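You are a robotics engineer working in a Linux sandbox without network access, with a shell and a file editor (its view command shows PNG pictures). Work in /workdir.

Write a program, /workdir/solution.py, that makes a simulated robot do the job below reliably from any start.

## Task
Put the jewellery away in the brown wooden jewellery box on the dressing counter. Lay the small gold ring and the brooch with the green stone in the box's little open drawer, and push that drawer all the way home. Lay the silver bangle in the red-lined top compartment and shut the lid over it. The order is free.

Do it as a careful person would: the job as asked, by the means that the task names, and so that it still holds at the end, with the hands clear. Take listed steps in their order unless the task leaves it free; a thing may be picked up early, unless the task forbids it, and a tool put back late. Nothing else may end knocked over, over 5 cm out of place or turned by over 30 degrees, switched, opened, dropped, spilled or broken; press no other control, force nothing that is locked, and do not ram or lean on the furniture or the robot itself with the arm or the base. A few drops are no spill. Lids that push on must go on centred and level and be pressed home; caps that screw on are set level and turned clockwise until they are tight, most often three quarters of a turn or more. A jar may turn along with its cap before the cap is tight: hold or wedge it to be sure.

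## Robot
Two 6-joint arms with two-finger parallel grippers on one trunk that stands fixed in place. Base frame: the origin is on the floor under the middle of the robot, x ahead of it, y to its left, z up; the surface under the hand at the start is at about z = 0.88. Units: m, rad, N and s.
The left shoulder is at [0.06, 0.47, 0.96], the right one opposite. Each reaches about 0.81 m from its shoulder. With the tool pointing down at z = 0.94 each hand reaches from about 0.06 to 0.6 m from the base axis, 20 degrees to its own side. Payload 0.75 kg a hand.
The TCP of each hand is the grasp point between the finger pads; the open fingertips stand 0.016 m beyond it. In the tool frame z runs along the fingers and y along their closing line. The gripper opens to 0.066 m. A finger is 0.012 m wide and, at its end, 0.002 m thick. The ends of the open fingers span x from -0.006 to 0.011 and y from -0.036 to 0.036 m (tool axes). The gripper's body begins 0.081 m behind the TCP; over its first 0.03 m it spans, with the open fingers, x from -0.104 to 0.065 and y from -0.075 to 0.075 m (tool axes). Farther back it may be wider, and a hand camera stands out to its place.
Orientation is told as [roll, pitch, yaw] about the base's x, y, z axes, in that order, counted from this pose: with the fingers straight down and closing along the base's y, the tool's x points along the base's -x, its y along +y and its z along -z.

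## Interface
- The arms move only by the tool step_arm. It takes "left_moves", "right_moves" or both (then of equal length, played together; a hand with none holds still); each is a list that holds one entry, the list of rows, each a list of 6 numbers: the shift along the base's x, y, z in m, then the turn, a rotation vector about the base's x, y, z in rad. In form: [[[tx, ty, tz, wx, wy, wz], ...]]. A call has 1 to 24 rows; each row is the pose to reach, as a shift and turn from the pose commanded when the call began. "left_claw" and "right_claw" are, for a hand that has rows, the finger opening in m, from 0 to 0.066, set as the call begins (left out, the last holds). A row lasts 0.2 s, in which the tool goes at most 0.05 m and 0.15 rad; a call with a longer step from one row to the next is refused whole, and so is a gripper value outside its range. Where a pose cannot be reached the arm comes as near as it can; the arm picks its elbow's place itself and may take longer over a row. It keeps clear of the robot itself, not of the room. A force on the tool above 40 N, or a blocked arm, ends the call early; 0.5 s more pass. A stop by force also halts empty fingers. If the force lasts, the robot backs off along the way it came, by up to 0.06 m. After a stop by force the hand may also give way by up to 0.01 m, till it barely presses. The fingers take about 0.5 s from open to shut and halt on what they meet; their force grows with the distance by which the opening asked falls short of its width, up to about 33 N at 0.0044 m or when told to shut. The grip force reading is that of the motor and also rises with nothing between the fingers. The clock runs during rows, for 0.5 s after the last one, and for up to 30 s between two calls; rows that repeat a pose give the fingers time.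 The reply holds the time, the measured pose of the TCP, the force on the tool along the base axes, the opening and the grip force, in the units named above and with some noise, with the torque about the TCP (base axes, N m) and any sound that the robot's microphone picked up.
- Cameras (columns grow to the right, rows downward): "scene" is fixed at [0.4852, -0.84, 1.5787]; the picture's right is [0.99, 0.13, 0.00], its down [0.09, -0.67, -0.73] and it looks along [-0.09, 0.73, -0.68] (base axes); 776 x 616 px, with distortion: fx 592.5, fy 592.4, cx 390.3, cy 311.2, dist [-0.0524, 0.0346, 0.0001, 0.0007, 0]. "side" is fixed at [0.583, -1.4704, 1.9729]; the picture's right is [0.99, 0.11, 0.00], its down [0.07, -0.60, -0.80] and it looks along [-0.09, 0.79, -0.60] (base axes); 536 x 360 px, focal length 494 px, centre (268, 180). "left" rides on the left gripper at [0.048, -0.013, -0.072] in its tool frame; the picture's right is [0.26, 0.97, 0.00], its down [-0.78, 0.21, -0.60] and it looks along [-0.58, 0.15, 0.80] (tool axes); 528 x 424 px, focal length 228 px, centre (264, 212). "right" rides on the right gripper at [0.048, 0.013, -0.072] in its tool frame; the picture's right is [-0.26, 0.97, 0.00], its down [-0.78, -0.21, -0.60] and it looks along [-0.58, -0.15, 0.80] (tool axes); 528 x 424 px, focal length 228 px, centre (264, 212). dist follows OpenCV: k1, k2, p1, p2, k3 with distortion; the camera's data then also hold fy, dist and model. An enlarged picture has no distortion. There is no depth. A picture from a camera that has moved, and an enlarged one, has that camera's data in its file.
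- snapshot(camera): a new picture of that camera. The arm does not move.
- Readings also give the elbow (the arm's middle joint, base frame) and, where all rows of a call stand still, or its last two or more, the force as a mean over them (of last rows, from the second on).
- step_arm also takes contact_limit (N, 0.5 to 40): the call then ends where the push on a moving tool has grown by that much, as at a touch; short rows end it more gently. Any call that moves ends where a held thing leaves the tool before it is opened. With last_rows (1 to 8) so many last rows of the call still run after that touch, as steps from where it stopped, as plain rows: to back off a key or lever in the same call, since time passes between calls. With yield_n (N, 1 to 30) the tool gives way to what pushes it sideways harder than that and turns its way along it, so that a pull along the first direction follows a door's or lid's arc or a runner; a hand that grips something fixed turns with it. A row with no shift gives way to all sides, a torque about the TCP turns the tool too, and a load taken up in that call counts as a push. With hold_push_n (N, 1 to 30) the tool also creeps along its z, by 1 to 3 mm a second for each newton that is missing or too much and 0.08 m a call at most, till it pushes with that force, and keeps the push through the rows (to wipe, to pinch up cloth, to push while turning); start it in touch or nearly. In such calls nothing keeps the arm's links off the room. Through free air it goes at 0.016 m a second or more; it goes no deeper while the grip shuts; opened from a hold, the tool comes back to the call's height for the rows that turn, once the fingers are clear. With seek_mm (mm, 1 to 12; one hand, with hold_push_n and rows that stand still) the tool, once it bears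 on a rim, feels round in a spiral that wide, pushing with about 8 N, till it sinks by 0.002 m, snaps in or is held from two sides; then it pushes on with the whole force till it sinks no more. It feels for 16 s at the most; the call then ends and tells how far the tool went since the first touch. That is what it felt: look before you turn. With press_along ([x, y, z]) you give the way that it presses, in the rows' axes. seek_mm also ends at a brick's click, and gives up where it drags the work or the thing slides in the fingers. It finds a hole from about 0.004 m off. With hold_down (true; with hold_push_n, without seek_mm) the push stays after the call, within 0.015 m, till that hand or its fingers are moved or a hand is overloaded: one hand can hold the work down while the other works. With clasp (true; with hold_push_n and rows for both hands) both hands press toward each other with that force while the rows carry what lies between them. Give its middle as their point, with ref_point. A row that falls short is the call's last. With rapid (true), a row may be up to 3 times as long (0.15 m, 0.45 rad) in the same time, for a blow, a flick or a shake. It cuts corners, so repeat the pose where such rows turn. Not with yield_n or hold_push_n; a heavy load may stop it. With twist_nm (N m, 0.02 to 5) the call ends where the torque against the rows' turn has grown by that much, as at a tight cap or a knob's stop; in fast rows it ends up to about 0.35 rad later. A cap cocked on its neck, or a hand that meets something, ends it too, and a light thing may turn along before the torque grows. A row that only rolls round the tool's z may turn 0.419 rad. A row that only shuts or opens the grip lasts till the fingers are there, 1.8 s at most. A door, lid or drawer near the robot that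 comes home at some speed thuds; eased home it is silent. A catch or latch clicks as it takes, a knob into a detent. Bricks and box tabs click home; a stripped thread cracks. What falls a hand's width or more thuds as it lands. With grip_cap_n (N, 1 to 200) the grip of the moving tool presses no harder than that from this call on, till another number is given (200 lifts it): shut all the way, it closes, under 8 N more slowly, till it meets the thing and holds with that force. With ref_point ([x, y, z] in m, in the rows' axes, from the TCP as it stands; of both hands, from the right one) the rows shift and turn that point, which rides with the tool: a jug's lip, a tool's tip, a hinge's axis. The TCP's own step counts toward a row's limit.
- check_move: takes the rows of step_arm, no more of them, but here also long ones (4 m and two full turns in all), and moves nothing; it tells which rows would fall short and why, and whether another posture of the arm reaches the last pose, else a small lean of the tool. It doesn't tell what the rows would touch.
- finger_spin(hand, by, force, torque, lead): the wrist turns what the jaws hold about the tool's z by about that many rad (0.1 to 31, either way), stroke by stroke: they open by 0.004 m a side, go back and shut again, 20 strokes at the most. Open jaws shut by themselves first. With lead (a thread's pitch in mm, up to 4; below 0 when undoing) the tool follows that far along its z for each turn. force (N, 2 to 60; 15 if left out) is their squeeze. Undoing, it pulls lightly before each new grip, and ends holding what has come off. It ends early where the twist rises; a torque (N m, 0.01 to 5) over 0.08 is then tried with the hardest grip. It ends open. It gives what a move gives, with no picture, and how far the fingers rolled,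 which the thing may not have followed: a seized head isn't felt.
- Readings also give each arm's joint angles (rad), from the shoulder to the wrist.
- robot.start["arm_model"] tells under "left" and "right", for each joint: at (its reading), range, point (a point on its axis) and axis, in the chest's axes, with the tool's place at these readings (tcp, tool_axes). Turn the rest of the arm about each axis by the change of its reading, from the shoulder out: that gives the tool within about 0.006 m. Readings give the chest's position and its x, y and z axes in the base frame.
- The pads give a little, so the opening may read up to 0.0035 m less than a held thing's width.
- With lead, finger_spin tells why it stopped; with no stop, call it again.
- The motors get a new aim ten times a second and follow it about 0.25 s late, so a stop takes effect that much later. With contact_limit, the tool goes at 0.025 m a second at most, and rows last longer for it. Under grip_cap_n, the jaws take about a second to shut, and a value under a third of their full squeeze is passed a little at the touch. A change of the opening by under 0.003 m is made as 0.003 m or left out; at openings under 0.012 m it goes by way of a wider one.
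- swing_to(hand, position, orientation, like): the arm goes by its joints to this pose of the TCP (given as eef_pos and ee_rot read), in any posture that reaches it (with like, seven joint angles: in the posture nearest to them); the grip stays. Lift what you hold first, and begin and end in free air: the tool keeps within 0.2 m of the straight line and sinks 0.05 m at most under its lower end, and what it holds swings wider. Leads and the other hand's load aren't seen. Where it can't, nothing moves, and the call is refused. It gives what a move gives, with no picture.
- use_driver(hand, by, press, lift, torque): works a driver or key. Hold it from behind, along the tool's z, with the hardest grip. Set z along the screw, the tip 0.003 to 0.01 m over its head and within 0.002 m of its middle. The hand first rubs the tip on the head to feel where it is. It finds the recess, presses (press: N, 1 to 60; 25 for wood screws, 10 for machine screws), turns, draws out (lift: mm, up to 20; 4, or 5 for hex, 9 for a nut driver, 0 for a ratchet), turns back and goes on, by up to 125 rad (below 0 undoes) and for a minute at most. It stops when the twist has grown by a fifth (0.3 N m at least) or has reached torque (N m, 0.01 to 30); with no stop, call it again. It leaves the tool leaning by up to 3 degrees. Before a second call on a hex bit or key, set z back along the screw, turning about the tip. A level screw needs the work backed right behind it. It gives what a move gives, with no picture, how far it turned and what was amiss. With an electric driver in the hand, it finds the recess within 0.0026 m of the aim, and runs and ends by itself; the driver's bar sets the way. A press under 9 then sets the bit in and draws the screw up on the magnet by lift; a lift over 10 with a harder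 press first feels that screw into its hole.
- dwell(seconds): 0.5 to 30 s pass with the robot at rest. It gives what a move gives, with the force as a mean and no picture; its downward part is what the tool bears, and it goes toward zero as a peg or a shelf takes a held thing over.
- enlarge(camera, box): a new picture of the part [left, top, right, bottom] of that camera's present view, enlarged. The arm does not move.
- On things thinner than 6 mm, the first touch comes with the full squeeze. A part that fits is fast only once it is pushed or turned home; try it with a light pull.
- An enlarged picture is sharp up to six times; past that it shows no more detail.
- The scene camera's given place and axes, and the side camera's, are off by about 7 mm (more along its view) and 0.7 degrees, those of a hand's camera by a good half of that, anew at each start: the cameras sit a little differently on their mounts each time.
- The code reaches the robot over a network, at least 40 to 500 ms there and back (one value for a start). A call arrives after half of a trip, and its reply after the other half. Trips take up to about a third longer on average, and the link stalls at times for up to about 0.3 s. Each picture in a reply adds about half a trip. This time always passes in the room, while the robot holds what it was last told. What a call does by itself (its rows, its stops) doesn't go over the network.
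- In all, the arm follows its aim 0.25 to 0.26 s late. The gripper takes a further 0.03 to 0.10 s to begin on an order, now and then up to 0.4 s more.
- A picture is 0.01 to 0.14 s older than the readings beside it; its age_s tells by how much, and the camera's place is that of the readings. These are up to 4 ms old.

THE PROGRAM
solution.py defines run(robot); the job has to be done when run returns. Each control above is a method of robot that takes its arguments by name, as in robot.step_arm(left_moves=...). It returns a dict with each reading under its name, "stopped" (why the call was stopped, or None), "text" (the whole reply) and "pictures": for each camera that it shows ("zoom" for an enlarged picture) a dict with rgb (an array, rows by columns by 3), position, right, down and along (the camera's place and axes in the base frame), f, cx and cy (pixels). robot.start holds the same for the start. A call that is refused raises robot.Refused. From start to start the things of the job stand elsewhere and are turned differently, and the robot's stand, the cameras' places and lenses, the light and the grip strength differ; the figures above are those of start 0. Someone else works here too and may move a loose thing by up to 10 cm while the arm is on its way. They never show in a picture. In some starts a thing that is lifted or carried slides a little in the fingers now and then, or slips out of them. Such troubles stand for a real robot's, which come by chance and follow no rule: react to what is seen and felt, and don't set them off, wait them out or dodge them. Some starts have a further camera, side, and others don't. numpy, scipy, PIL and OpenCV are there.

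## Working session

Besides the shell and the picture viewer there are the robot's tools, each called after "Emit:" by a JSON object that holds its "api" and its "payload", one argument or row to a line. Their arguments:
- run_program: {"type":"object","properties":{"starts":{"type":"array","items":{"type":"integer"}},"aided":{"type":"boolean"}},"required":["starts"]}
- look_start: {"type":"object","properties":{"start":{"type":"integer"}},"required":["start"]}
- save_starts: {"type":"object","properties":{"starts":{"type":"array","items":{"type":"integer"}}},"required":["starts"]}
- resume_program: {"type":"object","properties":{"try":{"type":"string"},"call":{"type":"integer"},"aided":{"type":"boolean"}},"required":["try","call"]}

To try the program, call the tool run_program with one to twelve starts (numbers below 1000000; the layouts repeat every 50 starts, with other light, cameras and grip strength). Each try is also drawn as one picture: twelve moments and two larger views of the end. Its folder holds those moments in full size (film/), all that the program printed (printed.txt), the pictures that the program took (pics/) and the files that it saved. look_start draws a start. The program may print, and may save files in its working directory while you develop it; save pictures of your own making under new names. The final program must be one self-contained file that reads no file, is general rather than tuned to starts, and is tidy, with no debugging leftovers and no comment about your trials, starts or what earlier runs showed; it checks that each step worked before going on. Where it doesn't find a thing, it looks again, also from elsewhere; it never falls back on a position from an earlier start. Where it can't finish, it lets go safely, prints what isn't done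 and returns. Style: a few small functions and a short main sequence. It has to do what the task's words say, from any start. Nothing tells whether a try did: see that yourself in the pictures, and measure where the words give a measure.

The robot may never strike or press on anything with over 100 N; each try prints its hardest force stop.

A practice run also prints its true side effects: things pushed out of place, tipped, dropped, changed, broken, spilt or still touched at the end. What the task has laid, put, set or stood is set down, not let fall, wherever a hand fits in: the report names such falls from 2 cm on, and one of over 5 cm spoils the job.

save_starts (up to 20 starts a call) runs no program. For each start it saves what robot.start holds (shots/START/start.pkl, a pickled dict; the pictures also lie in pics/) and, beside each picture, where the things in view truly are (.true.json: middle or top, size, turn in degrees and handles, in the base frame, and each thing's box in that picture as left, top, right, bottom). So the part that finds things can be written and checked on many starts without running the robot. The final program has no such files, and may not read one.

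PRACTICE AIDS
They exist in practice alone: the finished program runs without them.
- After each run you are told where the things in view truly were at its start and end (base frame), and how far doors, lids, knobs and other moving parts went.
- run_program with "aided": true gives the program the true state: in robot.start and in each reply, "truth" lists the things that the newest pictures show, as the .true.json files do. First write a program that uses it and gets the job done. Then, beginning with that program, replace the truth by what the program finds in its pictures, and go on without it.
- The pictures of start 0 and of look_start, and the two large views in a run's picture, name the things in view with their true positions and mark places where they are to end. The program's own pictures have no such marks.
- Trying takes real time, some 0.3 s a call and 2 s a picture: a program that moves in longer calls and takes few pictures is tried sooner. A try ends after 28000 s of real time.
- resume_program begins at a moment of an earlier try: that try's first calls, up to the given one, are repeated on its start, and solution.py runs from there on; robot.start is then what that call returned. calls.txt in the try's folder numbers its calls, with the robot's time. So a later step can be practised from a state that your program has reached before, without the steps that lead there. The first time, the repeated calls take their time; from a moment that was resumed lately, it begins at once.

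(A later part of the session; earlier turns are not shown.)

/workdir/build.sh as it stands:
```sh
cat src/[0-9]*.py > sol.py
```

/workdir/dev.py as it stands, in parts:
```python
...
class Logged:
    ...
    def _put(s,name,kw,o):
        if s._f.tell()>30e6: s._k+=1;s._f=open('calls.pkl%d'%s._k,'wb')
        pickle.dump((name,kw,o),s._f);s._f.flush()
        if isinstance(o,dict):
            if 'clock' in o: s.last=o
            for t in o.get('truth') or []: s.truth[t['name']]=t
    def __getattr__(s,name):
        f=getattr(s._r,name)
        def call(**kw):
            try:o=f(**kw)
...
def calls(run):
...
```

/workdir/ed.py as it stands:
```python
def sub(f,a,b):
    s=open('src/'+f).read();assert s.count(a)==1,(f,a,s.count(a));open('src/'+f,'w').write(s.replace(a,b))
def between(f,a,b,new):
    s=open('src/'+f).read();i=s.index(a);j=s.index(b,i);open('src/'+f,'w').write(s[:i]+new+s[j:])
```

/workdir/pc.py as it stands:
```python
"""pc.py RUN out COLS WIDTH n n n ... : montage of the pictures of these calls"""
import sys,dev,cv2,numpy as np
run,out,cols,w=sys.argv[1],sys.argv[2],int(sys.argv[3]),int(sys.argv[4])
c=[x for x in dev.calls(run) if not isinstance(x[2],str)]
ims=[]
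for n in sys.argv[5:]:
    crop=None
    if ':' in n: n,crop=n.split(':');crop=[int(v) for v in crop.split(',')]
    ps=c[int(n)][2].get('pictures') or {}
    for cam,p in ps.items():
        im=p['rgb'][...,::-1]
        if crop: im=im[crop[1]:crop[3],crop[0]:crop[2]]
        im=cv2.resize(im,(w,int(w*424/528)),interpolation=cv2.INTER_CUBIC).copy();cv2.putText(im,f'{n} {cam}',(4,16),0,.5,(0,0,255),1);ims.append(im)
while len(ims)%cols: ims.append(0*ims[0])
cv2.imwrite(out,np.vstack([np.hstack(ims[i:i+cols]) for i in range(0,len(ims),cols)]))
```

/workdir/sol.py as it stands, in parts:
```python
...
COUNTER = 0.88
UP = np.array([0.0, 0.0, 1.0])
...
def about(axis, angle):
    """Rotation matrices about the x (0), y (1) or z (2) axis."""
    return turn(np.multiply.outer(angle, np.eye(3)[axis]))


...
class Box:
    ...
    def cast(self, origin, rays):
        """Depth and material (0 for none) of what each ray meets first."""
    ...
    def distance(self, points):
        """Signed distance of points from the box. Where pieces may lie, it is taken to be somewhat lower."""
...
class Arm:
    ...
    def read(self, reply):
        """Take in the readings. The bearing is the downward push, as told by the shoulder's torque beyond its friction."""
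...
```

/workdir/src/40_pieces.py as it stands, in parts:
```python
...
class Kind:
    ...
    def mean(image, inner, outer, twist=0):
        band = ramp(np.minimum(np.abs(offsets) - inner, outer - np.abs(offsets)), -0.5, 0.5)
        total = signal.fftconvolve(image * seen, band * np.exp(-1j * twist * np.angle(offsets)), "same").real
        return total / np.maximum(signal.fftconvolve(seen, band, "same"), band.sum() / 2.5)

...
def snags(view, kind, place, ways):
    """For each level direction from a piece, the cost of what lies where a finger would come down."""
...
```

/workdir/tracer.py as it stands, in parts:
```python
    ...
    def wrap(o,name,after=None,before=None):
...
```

Emit:
{"api": "resume_program", "payload": {
  "try": "021_start39",
  "call": 84,
  "aided": true
}}

```text
start 39: the program ran to its end; ended at 248 s after 84 calls; force stops 0; side effects: none; picture: runs/024_start39/film.png
truly, at the start (base frame, m): ring middle [0.525, -0.345, 0.887], turned 180.0 degrees; jewel box drawer top [0.325, 0.027, 0.891], turned 29.0 degrees; brooch middle [0.502, -0.307, 0.887], turned -160.0 degrees; jewellery box drawer middle [0.325, 0.026, 0.895], slid to 0.06 (shut 0.0, open 0.06); bangle middle [0.51, -0.41, 0.888], turned 180.0 degrees; jewel box top [0.294, 0.083, 0.919], turned 29.0 degrees; jewellery box lid middle [0.271, 0.125, 1.0], turned to 85.0 degrees (shut 0.0, open 85.0); gel brush middle [0.472, -0.13, 0.888], turned -178.0 degrees; heated roller middle [0.52, 0.51, 0.91], turned 180.0 degrees; nail gel pot middle [0.54, -0.185, 0.891], turned 180.0 degrees; nail tip card middle [0.518, -0.09, 0.885], turned -90.0 degrees; jewellery box middle [0.294, 0.083, 0.914], turned 29.0 degrees; heated roller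 set switch middle [0.574, 0.501, 0.9], slid to -0.0 (shut 0.0, open 0.012); nail lamp button middle [0.64, -0.17, 0.969], slid to -0.0 (shut 0.0, open 0.003); heated roller middle [0.623, 0.465, 0.95], turned 180.0 degrees; trinket dish middle [0.51, -0.365, 0.887], turned -90.0 degrees
truly, at the end (base frame, m): ring middle [0.35, 0.026, 0.894], turned -115.0 degrees; jewel box drawer top [0.325, 0.027, 0.891], turned 29.0 degrees; brooch middle [0.308, 0.002, 0.894], turned -107.0 degrees; jewellery box drawer middle [0.325, 0.026, 0.895], slid to 0.06 (shut 0.0, open 0.06); jewellery box lid middle [0.295, 0.08, 0.953], turned to -0.0 degrees (shut 0.0, open 85.0); rinse bowl middle [0.518, -0.595, 0.91], turned 180.0 degrees; toothpaste pump pump middle [0.515, -0.777, 1.027], slid to -0.0 (shut 0.0, open 0.012); heated roller middle [0.52, 0.51, 0.91], turned 180.0 degrees; toothpaste pump middle [0.52, -0.78, 0.943], turned -120.0 degrees
truly, parts that move: jewellery box drawer slides from 0 (shut) to 60 (open) mm: 60 at the start, 60 to 60 on the way, 60 at the end; jewellery box lid turns from 0 (shut) to 85 (open) degrees: 85 at the start, -0 to 85 on the way, -0 at the end; heated roller set switch slides from 0 (shut) to 12 (open) mm: -0 at the start, -0 to -0 on the way, -0 at the end; nail lamp button slides from 0 (shut) to 3 (open) mm: -0 at the start, -0 to -0 on the way, -0 at the end; wax warmer dial turns from 0 (shut) to 120 (open) degrees: 0 at the start, 0 to 0 on the way, 0 at the end; wax warmer lid turns from 0 (shut) to 105 (open) degrees: -0 at the start, -0 to -0 on the way, -0 at the end; ultrasonic start button slides from 0 (shut) to 3 (open) mm: -0 at the start, -0 to -0 on the way, -0 at the end; make-up unit top drawer slides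 from 0 (shut) to 420 (open) mm: 0 at the start, 0 to 0 on the way, 0 at the end
The jewellery is put away.
```

```bash
cd /workdir; grep -v ' mv ' runs/024_start39/trace.txt | cut -c1-210 | head -32
```

```text
  4 142.7 LAY right [ 322.6 -125.   880. ] local [180.3 -80.7   0. ] (yaw -75 roll -45 pitch 38) askew 124
 14 155.6   touch off -0.1
 18 162.8 survey [307.9  72.3] yaw 299.0 drawer 59.2 lid 0.0 [0.99, 0.04, 0.77, 0.04, 0.18, 0.03, 0.68, 0.02, 0.19, 0.03, 0.7, 0.03, 0.2, 0.03, 0.57, 0.03, 0.3, 0.03, 0.99, 0.04, 0.35, 0.03] T [294.  83.] 299.0
 18 162.8 STEP DONE ('ring', [487, -2, 7], 0) ('brooch', [176, -84, 3], 0)
 18 162.8 STEP DONE ('ring', [487, -2, 7], 0) ('brooch', [176, -84, 3], 0)
 21 172.2   cand brooch [(1.0, [317, -124, 882])] T [ 306. -112.  883.]
 21 172.2   cand ring [(0.21, [324, -125, 882])] T [ 528. -344.  887.]
 22 172.2   sight brooch [-0.1  0.   0. ] [(1.0, [317, -124, 885])] T [ 306. -112.  883.] tilt 0 
 22 172.2   height 2.3 -> 1.0 moved [-0.  -0.4 -1.3]
 22 172.2   sight brooch [0.8 0.  0. ] [(1.0, [317, -124, 885])] T [ 306. -112.  883.] tilt 0 
 22 172.2 TAKE right brooch [ 316.9 -124.5  882. ] 0.0 (yaw -75 roll 0 pitch 8)
 25 179.0   sight brooch [-0.5  0.9  0. ] [(1.0, [316, -124, 885])] T [ 306. -112.  883.] tilt 0 
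 25 179.0   height -1.3 -> -0.3 moved [0.1 0.2 1. ]
 25 179.0   sight brooch [-0.1 -0.2  0. ] [(1.0, [317, -124, 885])] T [ 306. -112.  883.] tilt 0 
 27 180.2   sight brooch [-0.2  0.4  0. ] [(1.0, [316, -123, 885])] T [ 306. -112.  883.] tilt 0 
 27 180.2   height -1.1 -> -0.3 moved [0.2 0.2 0.9]
 27 180.2   sight brooch [0.2 0.2 0. ] [(1.0, [316, -123, 885])] T [ 306. -112.  883.] tilt 0 
 34 186.2   touch off 0.9
 35 186.2   sight brooch [ 0.4 -0.4  0. ] [(1.0, [317, -124, 886])] T [ 306. -112.  883.] tilt 0 
 36 187.6     grip 0.0343 19.9
 37 189.0 took [-2.7  0.  -3. ] 0.0343
 37 189.0 LAY right [322.1 -10.9 891. ] local [ 79.6 -28.   11. ] (yaw -60 roll 0 pitch 15) askew 7
 39 191.5   sight brooch [ 0.4 -0.9  0. ] [(0.45, [0, -1, 0])] T [310.   5. 947.] tilt 7 
 39 191.5   see_box r [0.88] dtip [ 0.2  1.1 -1.4] [307.8  72. ] yaw 298.7 drawer 59.0 lid 0.3 T [294.  83.] 299.0 0.06 -0.0
 43 194.6   sight brooch [ 0.  -0.8  0. ] [(0.41, [0, -1, 0])] T [308.   3. 933.] tilt 8 
 43 194.6   see_box r [0.98] dtip [-0.  -0.2 -0.2] [307.8  72.1] yaw 298.8 drawer 59.3 lid 0.3 T [294.  83.] 299.0 0.06 -0.0
 51 203.3   see_box r [0.9, 0.69, 0.13, 0.8, 0.22, 0.81, 0.22, 0.65, 0.22, 0.9, 0.27] dtip [-0.1 -0.2  0.7] [307.8  72.3] yaw 298.6 drawer 60.0 lid 0.0 T [294.  83.] 299.0 0.06 -0.0
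 51 203.3   cand brooch [(0.41, [322, -10, 891])] T [308.   2. 894.]
 51 203.3   cand ring [(0.08, [319, -17, 891])] T [ 528. -344.  887.]
 52 203.3   sight brooch [0.9 0.3 0. ] [(1.0, [323, -10, 894])] T [308.   2. 894.] tilt 0 
 52 203.3   height 9.4 -> 5.7 moved [-0.5 -0.7 -3.7]
 52 203.3   sight brooch [-0.2  0.4  0. ] [(1.0, [322, -11, 894])] T [308.   2. 894.] tilt 0 
```

```bash
cd /workdir; python - <<'E'
import dev
for run in('023_start39','024_start39'):
    c=dev.calls(run)
    for i,x in enumerate(c[:6]):
        o=x[2]
        if isinstance(o,str): print(i,x[0],o[:80]);continue
        print(run,i,x[0],o['clock'],o['right_gripper_width'],o['right_eef_pos'],o.get('stopped'),[(t['centre']) for t in o.get('truth') or [] if t['name']=='brooch'])
E
head -3 runs/024_start39/calls.txt; sed -n 82,88p runs/024_start39/calls.txt;  sed -n 82,88p runs/023_start39/calls.txt
```

```text
023_start39 0 start 139.0 0.0 [0.3119, -0.0, 0.971] stopped in row 18 (right hand): the held thing left the tool; the commanded pose is now the measured one [[0.343, -0.036, 0.894]]
023_start39 1 swing_to 140.3 0.0 [0.3114, 0.0004, 0.9713] None [[0.343, -0.036, 0.894]]
023_start39 2 swing_to 141.1 0.0 [0.3115, 0.0004, 0.9714] None [[0.343, -0.036, 0.894]]
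023_start39 3 swing_to 141.9 0.0 [0.3115, 0.0008, 0.9718] None [[0.343, -0.036, 0.894]]
023_start39 4 step_arm 143.2 0.0 [0.3122, 0.0022, 1.0053] None [[0.343, -0.036, 0.894]]
023_start39 5 step_arm 147.4 0.0 [0.1701, -0.588, 1.1102] None [[0.343, -0.036, 0.894]]
024_start39 0 start 138.5 0.0334 [0.3065, 0.0046, 0.97] None [[0.307, 0.004, 0.951]]
024_start39 1 swing_to 139.7 0.0334 [0.3072, 0.0063, 0.9705] None [[0.308, 0.006, 0.951]]
024_start39 2 swing_to 140.6 0.0334 [0.3074, 0.0062, 0.9703] None [[0.308, 0.006, 0.951]]
024_start39 3 swing_to 141.5 0.0334 [0.307, 0.0065, 0.9704] None [[0.307, 0.006, 0.951]]
024_start39 4 step_arm 142.7 0.0334 [0.3078, 0.0077, 1.0041] None [[0.308, 0.008, 0.984]]
024_start39 5 step_arm 148.1 0.0334 [0.3275, -0.1169, 0.942] None [[0.315, -0.113, 0.931]]
1 1.6 s swing_to
2 2.4 s swing_to
3 5.4 s step_arm
82 131.8 s step_arm
83 133.2 s step_arm
84 138.5 s step_arm
85 139.7 s swing_to
86 140.6 s swing_to
87 141.5 s swing_to
88 142.7 s step_arm
82 131.8 s step_arm
83 133.2 s step_arm
84 139.0 s step_arm
85 140.3 s swing_to
86 141.1 s swing_to
87 141.9 s swing_to
88 143.2 s step_arm
```

Emit:
{"api": "resume_program", "payload": {
  "try": "023_start39",
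  "call": 85,
  "aided": true
}}

```text
start 39: the program ran to its end; ended at 257 s after 93 calls; force stops 0; side effects: none; picture: runs/025_start39/film.png
truly, at the start (base frame, m): ring middle [0.525, -0.345, 0.887], turned 180.0 degrees; jewel box drawer top [0.325, 0.027, 0.891], turned 29.0 degrees; brooch middle [0.502, -0.307, 0.887], turned -160.0 degrees; jewellery box drawer middle [0.325, 0.026, 0.895], slid to 0.06 (shut 0.0, open 0.06); bangle middle [0.51, -0.41, 0.888], turned 180.0 degrees; jewel box top [0.294, 0.083, 0.919], turned 29.0 degrees; jewellery box lid middle [0.271, 0.125, 1.0], turned to 85.0 degrees (shut 0.0, open 85.0); gel brush middle [0.472, -0.13, 0.888], turned -178.0 degrees; heated roller middle [0.52, 0.51, 0.91], turned 180.0 degrees; nail gel pot middle [0.54, -0.185, 0.891], turned 180.0 degrees; nail tip card middle [0.518, -0.09, 0.885], turned -90.0 degrees; jewellery box middle [0.294, 0.083, 0.914], turned 29.0 degrees; heated roller set switch middle [0.574, 0.501, 0.9], slid to -0.0 (shut 0.0, open 0.012); nail lamp button middle [0.64, -0.17, 0.969], slid to -0.0 (shut 0.0, open 0.003); heated roller middle [0.623, 0.465, 0.95], turned 180.0 degrees; trinket dish middle [0.51, -0.365, 0.887], turned -90.0 degrees
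truly, at the end (base frame, m): ring middle [0.349, 0.027, 0.894], turned -108.0 degrees; jewel box drawer top [0.325, 0.027, 0.891], turned 29.0 degrees; brooch middle [0.308, 0.002, 0.894], turned -107.0 degrees; jewellery box drawer middle [0.325, 0.026, 0.895], slid to 0.06 (shut 0.0, open 0.06); jewellery box lid middle [0.295, 0.08, 0.953], turned to -0.0 degrees (shut 0.0, open 85.0); rinse bowl middle [0.518, -0.595, 0.91], turned 180.0 degrees; toothpaste pump pump middle [0.515, -0.777, 1.027], slid to -0.0 (shut 0.0, open 0.012); heated roller middle [0.52, 0.51, 0.91], turned 180.0 degrees; toothpaste pump middle [0.52, -0.78, 0.943], turned -120.0 degrees
truly, parts that move: jewellery box drawer slides from 0 (shut) to 60 (open) mm: 60 at the start, 60 to 60 on the way, 60 at the end; jewellery box lid turns from 0 (shut) to 85 (open) degrees: 85 at the start, -0 to 85 on the way, -0 at the end; heated roller set switch slides from 0 (shut) to 12 (open) mm: -0 at the start, -0 to -0 on the way, -0 at the end; nail lamp button slides from 0 (shut) to 3 (open) mm: -0 at the start, -0 to -0 on the way, -0 at the end; wax warmer dial turns from 0 (shut) to 120 (open) degrees: 0 at the start, 0 to 0 on the way, 0 at the end; wax warmer lid turns from 0 (shut) to 105 (open) degrees: -0 at the start, -0 to -0 on the way, -0 at the end; ultrasonic start button slides from 0 (shut) to 3 (open) mm: -0 at the start, -0 to -0 on the way, -0 at the end; make-up unit top drawer slides from 0 (shut) to 420 (open) mm: 0 at the start, 0 to 0 on the way, 0 at the end
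The jewellery is put away.
```

```bash
cd /workdir; grep -v ' mv ' runs/025_start39/trace.txt | cut -c1-210 | head -16;  grep ' mv ' runs/025_start39/trace.txt | cut -c1-150 | head -14
```

```text
  4 144.1 LAY right [ 322.6 -125.   880. ] local [180.3 -80.7   0. ] (yaw -75 roll -45 pitch 38) askew 124
 14 157.1   touch off -0.3
 18 164.1 survey [307.9  72.3] yaw 299.0 drawer 59.2 lid 0.0 [0.99, 0.05, 0.77, 0.01, 0.18, 0.03, 0.68, 0.02, 0.19, 0.03, 0.7, 0.03, 0.2, 0.03, 0.6, 0.02, 0.3, 0.03, 0.99, 0.05, 0.35, 0.03] T [294.  83.] 299.0 
 18 164.1 STEP DONE ('ring', [487, -2, 7], 0) ('brooch', [173, -83, 3], 0)
 18 164.1 STEP DONE ('ring', [487, -2, 7], 0) ('brooch', [173, -83, 3], 0)
 21 173.8   cand brooch [(1.0, [316, -121, 882])] T [ 305. -109.  883.]
 21 173.8   cand ring [(0.24, [322, -123, 882])] T [ 528. -344.  887.]
 22 173.8   sight brooch [-0.1  0.2  0. ] [(1.0, [316, -121, 885])] T [ 305. -109.  883.] tilt 0 
 22 173.8   height 3.2 -> 1.4 moved [ 0.  -0.6 -1.8]
 22 173.8   sight brooch [0.8 0.1 0. ] [(1.0, [315, -122, 885])] T [ 305. -109.  883.] tilt 0 
 22 173.8 TAKE right brooch [ 315.4 -122.1  882. ] 0.0 (yaw -75 roll 0 pitch 8)
 25 180.4   sight brooch [-0.1  1.1  0. ] [(1.0, [315, -121, 885])] T [ 305. -109.  883.] tilt 0 
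 25 180.4   height -2.2 -> -0.5 moved [0.2 0.4 1.7]
 25 180.4   sight brooch [ 0.4 -0.   0. ] [(1.0, [315, -121, 885])] T [ 305. -109.  883.] tilt 0 
 27 181.6   sight brooch [-0.3  0.4  0. ] [(1.0, [315, -121, 885])] T [ 305. -109.  883.] tilt 0 
 27 181.6   height -1.1 -> -0.3 moved [0.2 0.2 0.9]
  4 144.1     mv r 1 tip [324.3  -6.4 987.4] e [ 1.   1.4 -1.5] F [-1.  1. -8.] bear -16.1 bend 0.83
  5 149.6     mv r 8 tip [ 325.2 -124.1  932.7] e [2.6 0.9 0.2] F [1. 0. 4.] bear -5.9 bend 1.27
  6 150.6     mv r 1 tip [ 324.9 -124.9  910.4] e [ 2.3  0.1 -0.1] F [2. 2. 4.] bear -6.7 bend 1.30
  7 151.4     mv r 1 tip [ 324.1 -124.6  907.1] e [ 1.5  0.4 -0.4] F [ 3. -1.  6.] bear -5.4 bend 1.30
  8 152.2     mv r 1 tip [ 324.1 -124.5  904.8] e [1.5 0.5 0.3] F [2. 0. 5.] bear -5.8 bend 1.30
  9 153.0     mv r 1 tip [ 324.1 -124.5  901.7] e [1.6 0.5 0.2] F [2. 0. 5.] bear -6.2 bend 1.30
 10 153.8     mv r 1 tip [ 323.6 -124.6  899. ] e [1.  0.4 0.5] F [3. 1. 5.] bear -5.7 bend 1.31
 11 154.7     mv r 1 tip [ 323.4 -124.6  897.5] e [0.8 0.4 2. ] F [5. 2. 8.] bear -2.8 bend 1.31
 12 155.5     mv r 1 tip [ 323.4 -124.5  897.4] e [0.8 0.5 4.9] F [ 1. -2. 11.] bear -0.8 bend 1.31
 13 156.3     mv r 1 tip [ 323.1 -123.9  897.2] e [0.6 1.1 7.7] F [ 1. -3. 13.] bear 1.2 bend 1.31
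 14 157.1     mv r 1 tip [ 323.  -123.7  897.3] e [-0.1  0.1  0.1] F [-6. -6.  5.] bear -6.6 bend 1.31
 16 159.7     mv r 1 tip [ 324.  -121.5  953.7] e [ 2.1  2.1 -0.7] F [ 0.  0. -8.] bear -17.0 bend 1.26
 17 164.1     mv r 34 tip [ 161.3 -594.1 1092.8] e [-2.8  3.3  4.8] F [ 5. -5.  6.] bear -26.5 bend 1.85
 19 172.6     mv r 36 tip [ 319.9 -152.4  988.1] e [1.1 0.8 2.5] F [ -9. -10.  -2.] bear -12.4 bend 1.45
```

```bash
cd /workdir; echo "022_start24 st_095 fell brooch 118 -15" > resume.txt
```

```text
(no output)
```

Emit:
{"api": "resume_program", "payload": {
  "try": "022_start24",
  "call": 95,
  "aided": true
}}

```text
start 24: the program ran to its end; ended at 166 s after 3 calls; force stops 0; side effects: brooch was let fall 3 cm into its place; picture: runs/026_start24/film.png
truly, at the start (base frame, m): ring middle [0.525, -0.395, 0.887], turned 180.0 degrees; jewel box drawer top [0.327, 0.033, 0.891], turned 57.0 degrees; brooch middle [0.502, -0.357, 0.887], turned -160.0 degrees; jewellery box drawer middle [0.327, 0.033, 0.895], slid to 0.06 (shut 0.0, open 0.06); bangle middle [0.51, -0.46, 0.888], turned -180.0 degrees; jewel box top [0.273, 0.068, 0.919], turned 57.0 degrees; jewellery box lid middle [0.233, 0.094, 1.0], turned to 85.0 degrees (shut 0.0, open 85.0); heated roller middle [0.52, 0.46, 0.91], turned -180.0 degrees; gel brush middle [0.472, -0.18, 0.888], turned -178.0 degrees; nail gel pot middle [0.54, -0.235, 0.891], turned 180.0 degrees; nail tip card middle [0.518, -0.14, 0.885], turned -90.0 degrees; heated roller middle [0.623, 0.467, 0.95], turned 180.0 degrees; straightener arm middle [0.585, 0.59, 0.926], turned to -0.0 degrees (shut 0.0, open 8.0); heated roller middle [0.623, 0.415, 0.95], turned 180.0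 degrees; jewellery box middle [0.273, 0.068, 0.914], turned 57.0 degrees; heated roller middle [0.623, 0.363, 0.95], turned 180.0 degrees
truly, at the end (base frame, m): ring middle [0.53, -0.398, 0.887], turned 179.0 degrees; jewel box drawer top [0.327, 0.033, 0.891], turned 57.0 degrees; brooch middle [0.401, -0.048, 0.897], turned -63.0 degrees; jewellery box drawer middle [0.327, 0.033, 0.895], slid to 0.06 (shut 0.0, open 0.06); bangle middle [0.513, -0.463, 0.888], turned 178.0 degrees; jewel box top [0.273, 0.068, 0.919], turned 57.0 degrees; jewellery box lid middle [0.276, 0.066, 0.953], turned to -0.0 degrees (shut 0.0, open 85.0); rinse bowl middle [0.518, -0.645, 0.91], turned -180.0 degrees; hair dryer filter grille middle [0.51, 0.762, 0.924], turned to -0.0 degrees (shut 0.0, open 110.0); heated roller middle [0.52, 0.46, 0.91], turned -180.0 degrees; trinket dish middle [0.514, -0.418, 0.887], turned -92.0 degrees
truly, parts that move: jewellery box drawer slides from 0 (shut) to 60 (open) mm: 60 at the start, 60 to 60 on the way, 60 at the end; jewellery box lid turns from 0 (shut) to 85 (open) degrees: 85 at the start, -0 to 85 on the way, -0 at the end; straightener arm turns from 0 (shut) to 8 (open) degrees: -0 at the start, -0 to -0 on the way, -0 at the end; heated roller set lid turns from 0 (shut) to 95 (open) degrees: -0 at the start, -0 to -0 on the way, -0 at the end; hair dryer filter grille turns from 0 (shut) to 110 (open) degrees: -0 at the start, -0 to -0 on the way, -0 at the end; wax warmer dial turns from 0 (shut) to 120 (open) degrees: 0 at the start, 0 to 0 on the way, 0 at the end; wax warmer lid turns from 0 (shut) to 105 (open) degrees: -0 at the start, -0 to -0 on the way, -0 at the end; facial steamer switch slides from 0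 (shut) to 12 (open) mm: 0 at the start, 0 to 0 on the way, 0 at the end
Traceback (most recent call last):
  File "solution.py", line 28, in run
    sol.run(r)
    ~~~~~~~^^^
  File "/workdir/runs/026_start24/sol_used.py", line 1633, in run
    undone = [name for name, step in steps.items() if not job.attempt(step)]
                                                          ~~~~~~~~~~~^^^^^^
  File "/workdir/drops.py", line 37, in attempt
    first=False;step();job.upset=False;log('STEP DONE',*landed(job));return True
                                                        ~~~~~~^^^^^
  File "/workdir/drops.py", line 25, in landed
    T=r.truth;b=T['jewellery box'];box=sol.Box(*b['centre'][:2],np.radians(b['yaw']-90))
                ~^^^^^^^^^^^^^^^^^
KeyError: 'jewellery box'
```

```bash
cd /workdir; grep -v ' mv ' runs/026_start24/trace.txt | cut -c1-210 | head -24
```

```text
  3 165.7 survey [262.3  56.2] yaw 327.1 drawer 60.0 lid 0.0 [0.97, 0.0, 0.8, 0.0, 0.18, 0.02, 0.75, 0.0, 0.2, 0.02, 0.7, 0.0, 0.32, 0.01, 0.63, 0.0, 0.38, 0.03, 0.97, 0.0, 0.4, 0.03]
```

```bash
cd /workdir; python - <<'E'
s=open('dev.py').read()
s=s.replace("            for t in o.get('truth') or []: s.truth[t['name']]=t\n    def __getattr__","            for t in o.get('truth') or []:\n                s.truth[t['name']]=t\n                if t['name']=='jewel box top': s.truth['jewellery box']=dict(centre=t.get('centre') or t['top'],yaw=t['yaw'])\n    def __getattr__")
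open('dev.py','w').write(s)
import dev
c=dev.calls('026_start24');print([t for t in c[-1][2]['truth'] if 'jewel' in t['name']], len(c[-1][2]['truth']))
E
```

```text
[{'name': 'jewel box drawer', 'top': [0.327, 0.033, 0.891], 'size': [0.136, 0.08], 'yaw': 57.0}, {'name': 'jewellery box drawer', 'centre': [0.327, 0.033, 0.895], 'handles': [[0.37, 0.005, 0.9]], 'moves': 'slides', 'axis': [0.84, -0.54, 0.0], 'now': 0.06, 'shut_open': [0.0, 0.06]}, {'name': 'jewel box', 'top': [0.273, 0.068, 0.919], 'size': [0.148, 0.084], 'yaw': 57.0}, {'name': 'jewellery box lid', 'centre': [0.276, 0.066, 0.953], 'handles': [[0.317, 0.04, 0.953]], 'moves': 'turns', 'axis': [-0.54, -0.84, 0.0], 'pivot': [0.233, 0.094, 0.949], 'now': -0.0, 'shut_open': [0.0, 85.0]}] 11
```

```bash
cd /workdir; sed -i "s/if t\['name'\]=='jewel box top'/if t['name']=='jewel box'/" dev.py; grep -n "jewel box" dev.py
```

```text
14:                if t['name']=='jewel box': s.truth['jewellery box']=dict(centre=t.get('centre') or t['top'],yaw=t['yaw'])
```

Emit:
{"api": "resume_program", "payload": {
  "try": "022_start24",
  "call": 95,
  "aided": true
}}

```text
start 24: the program ran to its end; ended at 297 s after 71 calls; force stops 0; side effects: brooch was let fall 3 cm into its place; picture: runs/027_start24/film.png
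truly, at the start (base frame, m): ring middle [0.525, -0.395, 0.887], turned 180.0 degrees; jewel box drawer top [0.327, 0.033, 0.891], turned 57.0 degrees; brooch middle [0.502, -0.357, 0.887], turned -160.0 degrees; jewellery box drawer middle [0.327, 0.033, 0.895], slid to 0.06 (shut 0.0, open 0.06); bangle middle [0.51, -0.46, 0.888], turned -180.0 degrees; jewel box top [0.273, 0.068, 0.919], turned 57.0 degrees; jewellery box lid middle [0.233, 0.094, 1.0], turned to 85.0 degrees (shut 0.0, open 85.0); heated roller middle [0.52, 0.46, 0.91], turned -180.0 degrees; gel brush middle [0.472, -0.18, 0.888], turned -178.0 degrees; nail gel pot middle [0.54, -0.235, 0.891], turned 180.0 degrees; nail tip card middle [0.518, -0.14, 0.885], turned -90.0 degrees; heated roller middle [0.623, 0.467, 0.95], turned 180.0 degrees; straightener arm middle [0.585, 0.59, 0.926], turned to -0.0 degrees (shut 0.0, open 8.0); heated roller middle [0.623, 0.415, 0.95], turned 180.0 degrees; jewellery box middle [0.273, 0.068, 0.914], turned 57.0 degrees; heated roller middle [0.623, 0.363, 0.95], turned 180.0 degrees
truly, at the end (base frame, m): ring middle [0.323, 0.003, 0.894], turned 12.0 degrees; jewel box drawer top [0.327, 0.033, 0.891], turned 57.0 degrees; brooch middle [0.401, -0.048, 0.897], turned -63.0 degrees; jewellery box drawer middle [0.327, 0.033, 0.895], slid to 0.06 (shut 0.0, open 0.06); bangle middle [0.517, -0.459, 0.888], turned 178.0 degrees; jewel box top [0.273, 0.068, 0.919], turned 57.0 degrees; jewellery box lid middle [0.276, 0.066, 0.953], turned to -0.0 degrees (shut 0.0, open 85.0); rinse bowl middle [0.518, -0.645, 0.91], turned -180.0 degrees; toothpaste pump pump middle [0.515, -0.827, 1.027], slid to -0.0 (shut 0.0, open 0.012); heated roller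 middle [0.52, 0.46, 0.91], turned -180.0 degrees; hair dryer filter grille middle [0.51, 0.762, 0.924], turned to -0.0 degrees (shut 0.0, open 110.0)
truly, parts that move: jewellery box drawer slides from 0 (shut) to 60 (open) mm: 60 at the start, 60 to 60 on the way, 60 at the end; jewellery box lid turns from 0 (shut) to 85 (open) degrees: 85 at the start, -0 to 85 on the way, -0 at the end; straightener arm turns from 0 (shut) to 8 (open) degrees: -0 at the start, -0 to -0 on the way, -0 at the end; hair dryer filter grille turns from 0 (shut) to 110 (open) degrees: -0 at the start, -0 to -0 on the way, -0 at the end; wax warmer dial turns from 0 (shut) to 120 (open) degrees: 0 at the start, 0 to 0 on the way, 0 at the end; wax warmer lid turns from 0 (shut) to 105 (open) degrees: -0 at the start, -0 to -0 on the way, -0 at the end; nail lamp button slides from 0 (shut) to 3 (open) mm: -0 at the start, -0 to -0 on the way, -0 at the end; ultrasonic start button slides from 0 (shut) to 3 (open) mm: -0 at the start, -0 to -0 on the way, -0 at the end
Not done: lay the brooch in the drawer.
```

```bash
cd /workdir; grep -v ' mv ' runs/027_start24/trace.txt | cut -c1-210 | head -24
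```

```text
  3 165.7 survey [262.3  56.2] yaw 327.2 drawer 60.0 lid 0.0 [0.98, 0.0, 0.8, 0.0, 0.18, 0.02, 0.76, 0.0, 0.2, 0.02, 0.72, 0.0, 0.3, 0.02, 0.63, 0.0, 0.34, 0.01, 0.98, 0.0, 0.4, 0.02] T [273.  68.] 327.0 0.06 -
  3 165.7 STEP DONE ('ring', [469, -251, 7], 0) ('brooch', [171, -28, 17], 90)
  3 165.7 STEP DONE ('ring', [469, -251, 7], 0) ('brooch', [171, -28, 17], 90)
  6 176.9   see_box r [0.9] dtip [-2.   1.  -0.2] [262.5  56.1] yaw 327.4 drawer 60.0 lid 0.0 T [273.  68.] 327.0 0.06 -0.0
  6 176.9   edge brooch at [117.7 -15.7] cam [107.  -25.7 198.1] (array([173.5, -28.2,  17. ]), 'tilt 76 facing 64') T [170.5 -27.6  17. ] 90 -63.0
  9 180.0   see_box r [0.94] dtip [ 0.6  0.  -0.1] [262.3  56. ] yaw 327.5 drawer 59.8 lid 0.0 T [273.  68.] 327.0 0.06 -0.0
  9 180.0   edge brooch at [173.6 -28.2] cam [139.7 -38.2 212. ] (array([113.7, -22.4,  17.5]), 'tilt 87 facing 357') T [170.5 -27.6  17. ] 90 -63.0
  9 180.0 TROUBLE in cheapest no hand can take the brooch
  9 180.0 STATE no hand can take the brooch ('ring', [469, -251, 7], 0) ('brooch', [171, -28, 17], 90)
 13 187.2 survey [262.4  56. ] yaw 327.0 drawer 60.0 lid 0.0 [0.99, 0.0, 0.8, 0.0, 0.18, 0.02, 0.75, 0.0, 0.2, 0.02, 0.7, 0.0, 0.31, 0.0, 0.63, 0.0, 0.38, 0.02, 0.99, 0.0, 0.4, 0.02] T [273.  68.] 327.0 0.06 -0
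 16 198.4   see_box r [0.96] dtip [-0.6 -0.2  0. ] [262.6  56.1] yaw 327.3 drawer 60.0 lid 0.0 T [273.  68.] 327.0 0.06 -0.0
 16 198.4   edge brooch at [117.7 -15.5] cam [110.8 -25.8 198.1] (array([173.6, -28.6,  17. ]), 'tilt 76 facing 63') T [170.5 -27.6  17. ] 90 -63.0
 19 201.4   see_box r [0.95] dtip [ 0.4 -0.1 -0.1] [262.4  56. ] yaw 327.3 drawer 59.9 lid 0.0 T [273.  68.] 327.0 0.06 -0.0
 19 201.4   edge brooch at [173.7 -28.6] cam [141.1 -39.9 210.8] (array([114.2, -22.6,  17.5]), 'tilt 86 facing 357') T [170.5 -27.6  17. ] 90 -63.0
 19 201.4 TROUBLE in cheapest no hand can take the brooch
 19 201.4 STATE no hand can take the brooch ('ring', [469, -251, 7], 0) ('brooch', [171, -28, 17], 90)
 23 208.7 survey [262.4  56. ] yaw 327.0 drawer 60.0 lid 0.0 [0.99, 0.0, 0.79, 0.0, 0.18, 0.02, 0.74, 0.0, 0.2, 0.02, 0.7, 0.0, 0.3, 0.02, 0.62, 0.0, 0.38, 0.01, 0.99, 0.0, 0.4, 0.02] T [273.  68.] 327.0 0.06 -
 26 220.3   see_box r [0.96] dtip [-0.6 -0.4  0.2] [262.7  56.2] yaw 327.2 drawer 60.0 lid 0.0 T [273.  68.] 327.0 0.06 -0.0
 26 220.3   edge brooch at [117.7 -15.5] cam [110.6 -26.8 198.2] (array([173.7, -28.9,  17. ]), 'tilt 76 facing 63') T [170.5 -27.6  17. ] 90 -63.0
 29 223.4   see_box r [0.97] dtip [0.4 0.2 0.1] [262.5  56. ] yaw 327.2 drawer 60.0 lid 0.0 T [273.  68.] 327.0 0.06 -0.0
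 29 223.4   edge brooch at [173.8 -28.6] cam [141.9 -39.6 209.3] (array([113.9, -22.7,  17.5]), 'tilt 87 facing 357') T [170.5 -27.6  17. ] 90 -63.0
 29 223.4 TROUBLE in cheapest no hand can take the brooch
 29 223.4 STATE no hand can take the brooch ('ring', [469, -251, 7], 0) ('brooch', [171, -28, 17], 90)
 33 230.5 survey [262.3  56. ] yaw 327.1 drawer 60.0 lid 0.0 [0.98, 0.0, 0.8, 0.0, 0.18, 0.02, 0.75, 0.0, 0.2, 0.02, 0.7, 0.0, 0.28, 0.01, 0.62, 0.0, 0.34, 0.02, 0.98, 0.0, 0.4, 0.02] T [273.  68.] 327.0 0.06 -
```

```bash
cd /workdir; cat >> tracer.py <<'E'
    def save_edge(view,room,kind,around):
        import dataclasses
        b=r.truth.get('jewellery box');t=r.truth.get(kind.name)
        pickle.dump(dict(view=dataclasses.replace(view,layers=view.layers.astype(np.float16),clear=view.clear.astype(np.uint8)),box=room.box,front=room.front,kind=kind.name,around=around,tbox=b,t=t),open('edge_%03d.pkl'%r.n,'wb'))
    wrap(sol,'spot_on_edge',None,save_edge)
E
python pc.py 027_start24 v/a.png 2 760 6 9
```

```text
(no output)
```

View /workdir/v/a.png

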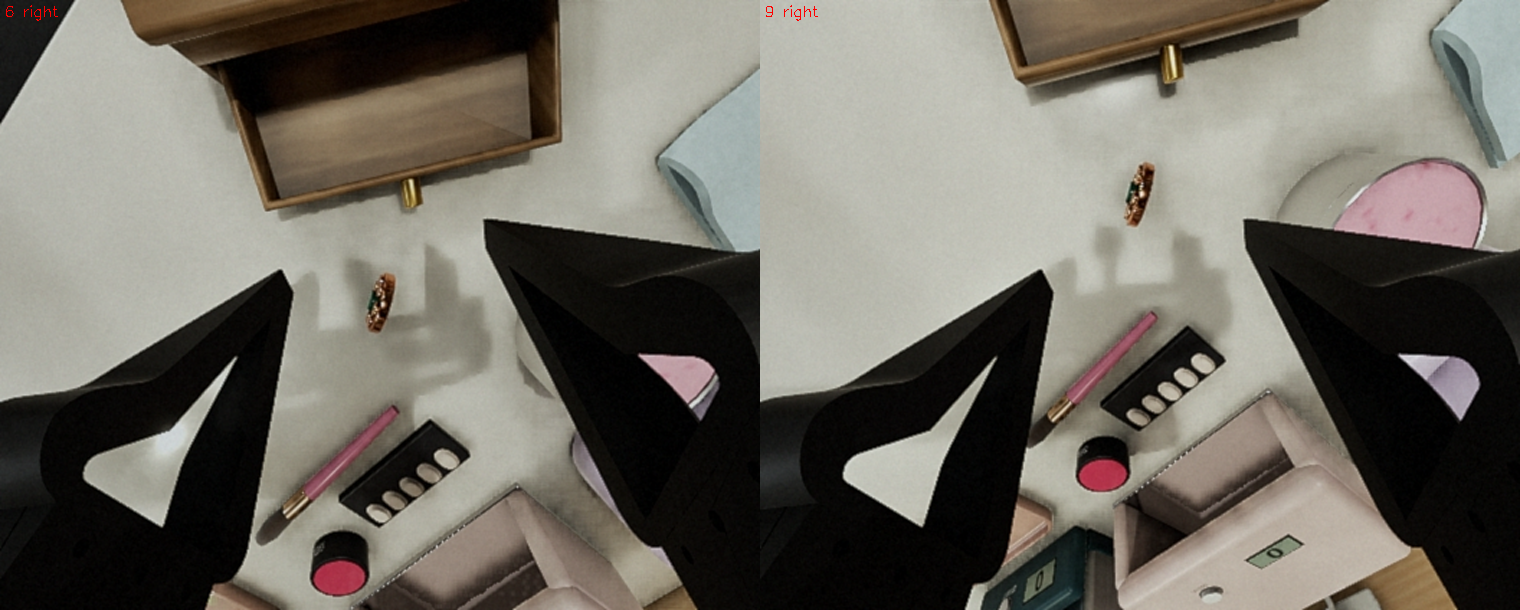

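```bash
cd /workdir; python - <<'E'
from ed import *
between('40_pieces.py','    bare = (box.cast(view.p, cells','def snags(','''    bare = ndimage.binary_erosion(seen & (box.cast(view.p, cells - view.p)[1] == 0).reshape(seen.shape), iterations=2)
    coloured = ndimage.binary_closing(bare & (layers[..., 1] + layers[..., 2] > 0.3), iterations=2)
    blobs, count = ndimage.label(ndimage.binary_opening(coloured))
    for blob in sorted((blobs == number + 1 for number in range(count)), key=lambda blob: -blob.sum()):
        points = cells[blob.ravel()]
        axes = np.linalg.eigh(np.cov(points.T))[1][:, 1:]
        least, most = (points @ axes).min(0), (points @ axes).max(0)
        width, length = most - least
        golden = layers[blob, 2].mean() > 0.15 and 0 < points[:, 0].mean() - room.front < 0.3
        if golden and abs(length / kind.width - 1) < 0.2 and width > 0.003:
            tilt = np.arccos(np.clip((width - 0.004) / (length - 0.004), 0, 1))
            ray = axes @ (least + most) / 2 + low[2] * UP - view.p
            middle = view.p + ray * (COUNTER + max(kind.radius * np.sin(tilt), kind.half) - view.p[2]) / ray[2]
            out = max(axes[:, 0], -axes[:, 0], key=lambda way: box.distance(middle + 0.01 * way))
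            return middle, about(2, np.arctan2(out[1], out[0])) @ about(1, tilt)
    return None


''')
E
sh build.sh
```

```text
(no output)
```

Emit:
{"api": "resume_program", "payload": {
  "try": "022_start24",
  "call": 95,
  "aided": true
}}

```text
start 24: the program ran to its end; ended at 313 s after 98 calls; force stops 0; side effects: none; picture: runs/028_start24/film.png
truly, at the start (base frame, m): ring middle [0.525, -0.395, 0.887], turned 180.0 degrees; jewel box drawer top [0.327, 0.033, 0.891], turned 57.0 degrees; brooch middle [0.502, -0.357, 0.887], turned -160.0 degrees; jewellery box drawer middle [0.327, 0.033, 0.895], slid to 0.06 (shut 0.0, open 0.06); bangle middle [0.51, -0.46, 0.888], turned -180.0 degrees; jewel box top [0.273, 0.068, 0.919], turned 57.0 degrees; jewellery box lid middle [0.233, 0.094, 1.0], turned to 85.0 degrees (shut 0.0, open 85.0); heated roller middle [0.52, 0.46, 0.91], turned -180.0 degrees; gel brush middle [0.472, -0.18, 0.888], turned -178.0 degrees; nail gel pot middle [0.54, -0.235, 0.891], turned 180.0 degrees; nail tip card middle [0.518, -0.14, 0.885], turned -90.0 degrees; heated roller middle [0.623, 0.467, 0.95], turned 180.0 degrees; straightener arm middle [0.585, 0.59, 0.926], turned to -0.0 degrees (shut 0.0, open 8.0); heated roller middle [0.623, 0.415, 0.95], turned 180.0 degrees; jewellery box middle [0.273, 0.068, 0.914], turned 57.0 degrees; heated roller middle [0.623, 0.363, 0.95], turned 180.0 degrees
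truly, at the end (base frame, m): ring middle [0.349, 0.043, 0.894], turned -5.0 degrees; jewel box drawer top [0.327, 0.033, 0.891], turned 57.0 degrees; brooch middle [0.318, 0.005, 0.894], turned -145.0 degrees; jewellery box drawer middle [0.327, 0.033, 0.895], slid to 0.06 (shut 0.0, open 0.06); bangle middle [0.517, -0.459, 0.888], turned 178.0 degrees; jewel box top [0.273, 0.068, 0.919], turned 57.0 degrees; jewellery box lid middle [0.276, 0.066, 0.953], turned to -0.0 degrees (shut 0.0, open 85.0); rinse bowl middle [0.518, -0.645, 0.91], turned -180.0 degrees; toothpaste pump pump middle [0.515, -0.827, 1.027], slid to -0.0 (shut 0.0, open 0.012); heated roller middle [0.52, 0.46, 0.91], turned -180.0 degrees; hair dryer filter grille middle [0.51, 0.762, 0.924], turned to -0.0 degrees (shut 0.0, open 110.0)
truly, parts that move: jewellery box drawer slides from 0 (shut) to 60 (open) mm: 60 at the start, 60 to 60 on the way, 60 at the end; jewellery box lid turns from 0 (shut) to 85 (open) degrees: 85 at the start, -0 to 85 on the way, -0 at the end; straightener arm turns from 0 (shut) to 8 (open) degrees: -0 at the start, -0 to -0 on the way, -0 at the end; hair dryer filter grille turns from 0 (shut) to 110 (open) degrees: -0 at the start, -0 to -0 on the way, -0 at the end; wax warmer dial turns from 0 (shut) to 120 (open) degrees: 0 at the start, 0 to 0 on the way, 0 at the end; wax warmer lid turns from 0 (shut) to 105 (open) degrees: -0 at the start, -0 to -0 on the way, -0 at the end; nail lamp button slides from 0 (shut) to 3 (open) mm: -0 at the start, -0 to -0 on the way, -0 at the end; make-up unit top drawer slides from 0 (shut) to 420 (open) mm: 0 at the start, 0 to 0 on the way, 0 at the end
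The jewellery is put away.
```

```bash
cd /workdir; cut -c1-200 runs/028_start24/trace.txt | head -44
```

```text
  3 165.7 survey [262.3  56.2] yaw 327.2 drawer 60.0 lid 0.0 [0.98, 0.0, 0.8, 0.0, 0.18, 0.02, 0.76, 0.0, 0.2, 0.02, 0.72, 0.0, 0.3, 0.02, 0.64, 0.0, 0.38, 0.01, 0.98, 0.0, 0.4, 0.02] T [273.  68.] 32
  3 165.7 STEP DONE ('ring', [469, -251, 7], 0) ('brooch', [171, -28, 17], 90)
  3 165.7 STEP DONE ('ring', [469, -251, 7], 0) ('brooch', [171, -28, 17], 90)
  4 175.4     mv r 36 tip [360.8 -37.6 974.1] e [-1.9 -0.6 -1.2] F [-17. -19.  -6.] bear -14.1 bend 0.78
  6 176.7   see_box r [0.91] dtip [-2.   1.2 -0.3] [262.5  56.1] yaw 327.4 drawer 60.0 lid 0.0 T [273.  68.] 327.0 0.06 -0.0
  6 176.7   edge brooch at [117.7 -15.7] cam [108.1 -25.9 198.1] (array([173.7, -28.5,  17. ]), 'tilt 77 facing 63') T [170.5 -27.6  17. ] 90 -63.0
  7 178.7     mv r 36 tip [389.2 -69.5 989.8] e [-2.7  2.1 -3.9] F [ -3.  -2. -10.] bear -17.2 bend 0.77
  9 179.8   see_box r [0.95] dtip [ 0.5  0.  -0. ] [262.3  55.9] yaw 327.5 drawer 59.9 lid 0.0 T [273.  68.] 327.0 0.06 -0.0
  9 179.8   edge brooch at [173.7 -28.4] cam [139.9 -38.8 211.1] (array([173.4, -28.2,  17.1]), 'tilt 77 facing 61') T [170.5 -27.6  17. ] 90 -63.0
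 11 184.5     mv r 8 tip [394.1 -59.9 924.5] e [-0.1  0.7 -0.7] F [4. 4. 6.] bear -2.3 bend 0.92
 12 185.4     mv r 1 tip [393.8 -60.2 914.4] e [-0.3  0.4 -0.8] F [4. 4. 7.] bear -1.5 bend 0.95
 13 186.3     mv r 1 tip [394.7 -60.9 901.5] e [ 0.5 -0.2 -0.7] F [4. 4. 7.] bear -1.4 bend 0.96
 14 187.2     mv r 1 tip [394.4 -60.5 890.5] e [0.3 0.1 0.4] F [4. 5. 6.] bear -2.1 bend 0.98
 15 188.6     grip 0.0337 27.8
 16 190.1     mv r 1 tip [393.6 -61.5 916.9] e [-0.7 -0.9 -5.7] F [ -2.  -3. -10.] bear -17.3 bend 0.94
 16 190.1 took on edge [ 0.4  0.  -6.7] 0.0337
 16 190.1 LAY right [ 377.4 -175.   880. ] local [ 221.2 -132.9    0. ] (yaw -30 roll -15 pitch -45) askew 42
 17 194.8     mv r 11 tip [ 379.4 -177.   922.1] e [-1.8  1.5 -3.3] F [ 8. 17. -4.] bear -12.1 bend 1.35
 18 196.1     mv r 1 tip [ 379.4 -178.2  901.6] e [-1.7  0.3 -1.7] F [1. 4. 6.] bear -4.5 bend 1.38
 19 197.0     mv r 1 tip [ 380.2 -178.6  898.6] e [-0.9 -0.1 -1.7] F [ -9. -16.   0.] bear -11.7 bend 1.38
 20 197.9     mv r 1 tip [ 380.9 -178.6  896.9] e [-0.3 -0.1 -0.5] F [ -7. -11.   2.] bear -10.2 bend 1.38
 21 198.9     mv r 1 tip [ 381.4 -177.9  894.6] e [0.3 0.6 0.3] F [-4. -8.  3.] bear -9.1 bend 1.37
 22 199.8     mv r 1 tip [ 382.  -177.5  893.2] e [0.9 1.  1.9] F [-0.  0.  8.] bear -2.1 bend 1.38
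 23 200.8     mv r 1 tip [ 382.1 -177.5  893.2] e [1.  1.  4.8] F [ 1.  7. 10.] bear 0.2 bend 1.38
 24 201.7     mv r 1 tip [ 382.4 -177.4  893.2] e [0.3 0.1 0. ] F [0. 4. 8.] bear -2.8 bend 1.38
 24 201.7   touch off 2.8
 26 205.6     mv r 1 tip [ 381.7 -178.2  947.7] e [-1.  -0.5 -1.4] F [-2. -4. -8.] bear -17.1 bend 1.31
 27 208.9     mv r 36 tip [ 355.  -204.7  972.9] e [-1.3 -1.   2.5] F [12. 10.  2.] bear -10.6 bend 1.83
 29 210.2   cand brooch [(0.8, [360, -172, 882])] T [ 370. -159.  883.]
 29 210.2   cand ring [(0.08, [364, -167, 882])] T [ 530. -398.  887.]
 30 210.2   sight brooch [ 0.5 -0.3  0. ] [(0.8, [360, -172, 885])] T [ 370. -159.  883.] tilt 180 
 30 210.2   height 0.2 -> 0.1 moved [-0.1 -0.  -0.2]
 30 210.2   sight brooch [ 0.9 -0.4  0. ] [(0.8, [360, -172, 885])] T [ 370. -159.  883.] tilt 180 
 30 210.2 TAKE right brooch [ 360. -172.  882.] 0.0 (yaw -45 roll 0 pitch 8)
 32 216.6     mv r 36 tip [ 361.5 -173.7  917.5] e [ 1.9 -2.2 -0.2] F [-13. -12.  -3.] bear -13.6 bend 1.40
 33 216.6   sight brooch [1.1 1.2 0. ] [(0.79, [361, -171, 885])] T [ 370. -159.  883.] tilt 180 
 33 216.6   height -2.1 -> -0.5 moved [0.2 0.3 1.5]
 33 216.6   sight brooch [0.  0.5 0. ] [(0.8, [361, -171, 885])] T [ 370. -159.  883.] tilt 180 
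 34 218.1     mv r 1 tip [ 362.1 -173.2  900.3] e [ 1.2 -2.8 -0.3] F [4. 2. 7.] bear -3.7 bend 1.43
 35 219.0     mv r 1 tip [ 361.1 -170.8  899.7] e [ 0.1 -0.4 -0.9] F [-12. -13.  -3.] bear -14.2 bend 1.42
 36 219.0   sight brooch [ 0.2 -0.5  0. ] [(0.79, [362, -171, 885])] T [ 370. -159.  883.] tilt 180 
 36 219.0   height 0.6 -> 0.2 moved [-0.1 -0.1 -0.5]
 36 219.0   sight brooch [ 0.4 -0.2  0. ] [(0.79, [362, -171, 885])] T [ 370. -159.  883.] tilt 180 
 37 220.3     mv r 1 tip [ 361.  -169.7  895.9] e [-0.1  1.2  0.3] F [4. 2. 6.] bear -4.6 bend 1.43
```

```bash
cd /workdir; cp -r src src_v8; echo "022_start33 st_063 fell brooch 96 61" > resume.txt
```

```text
(no output)
```

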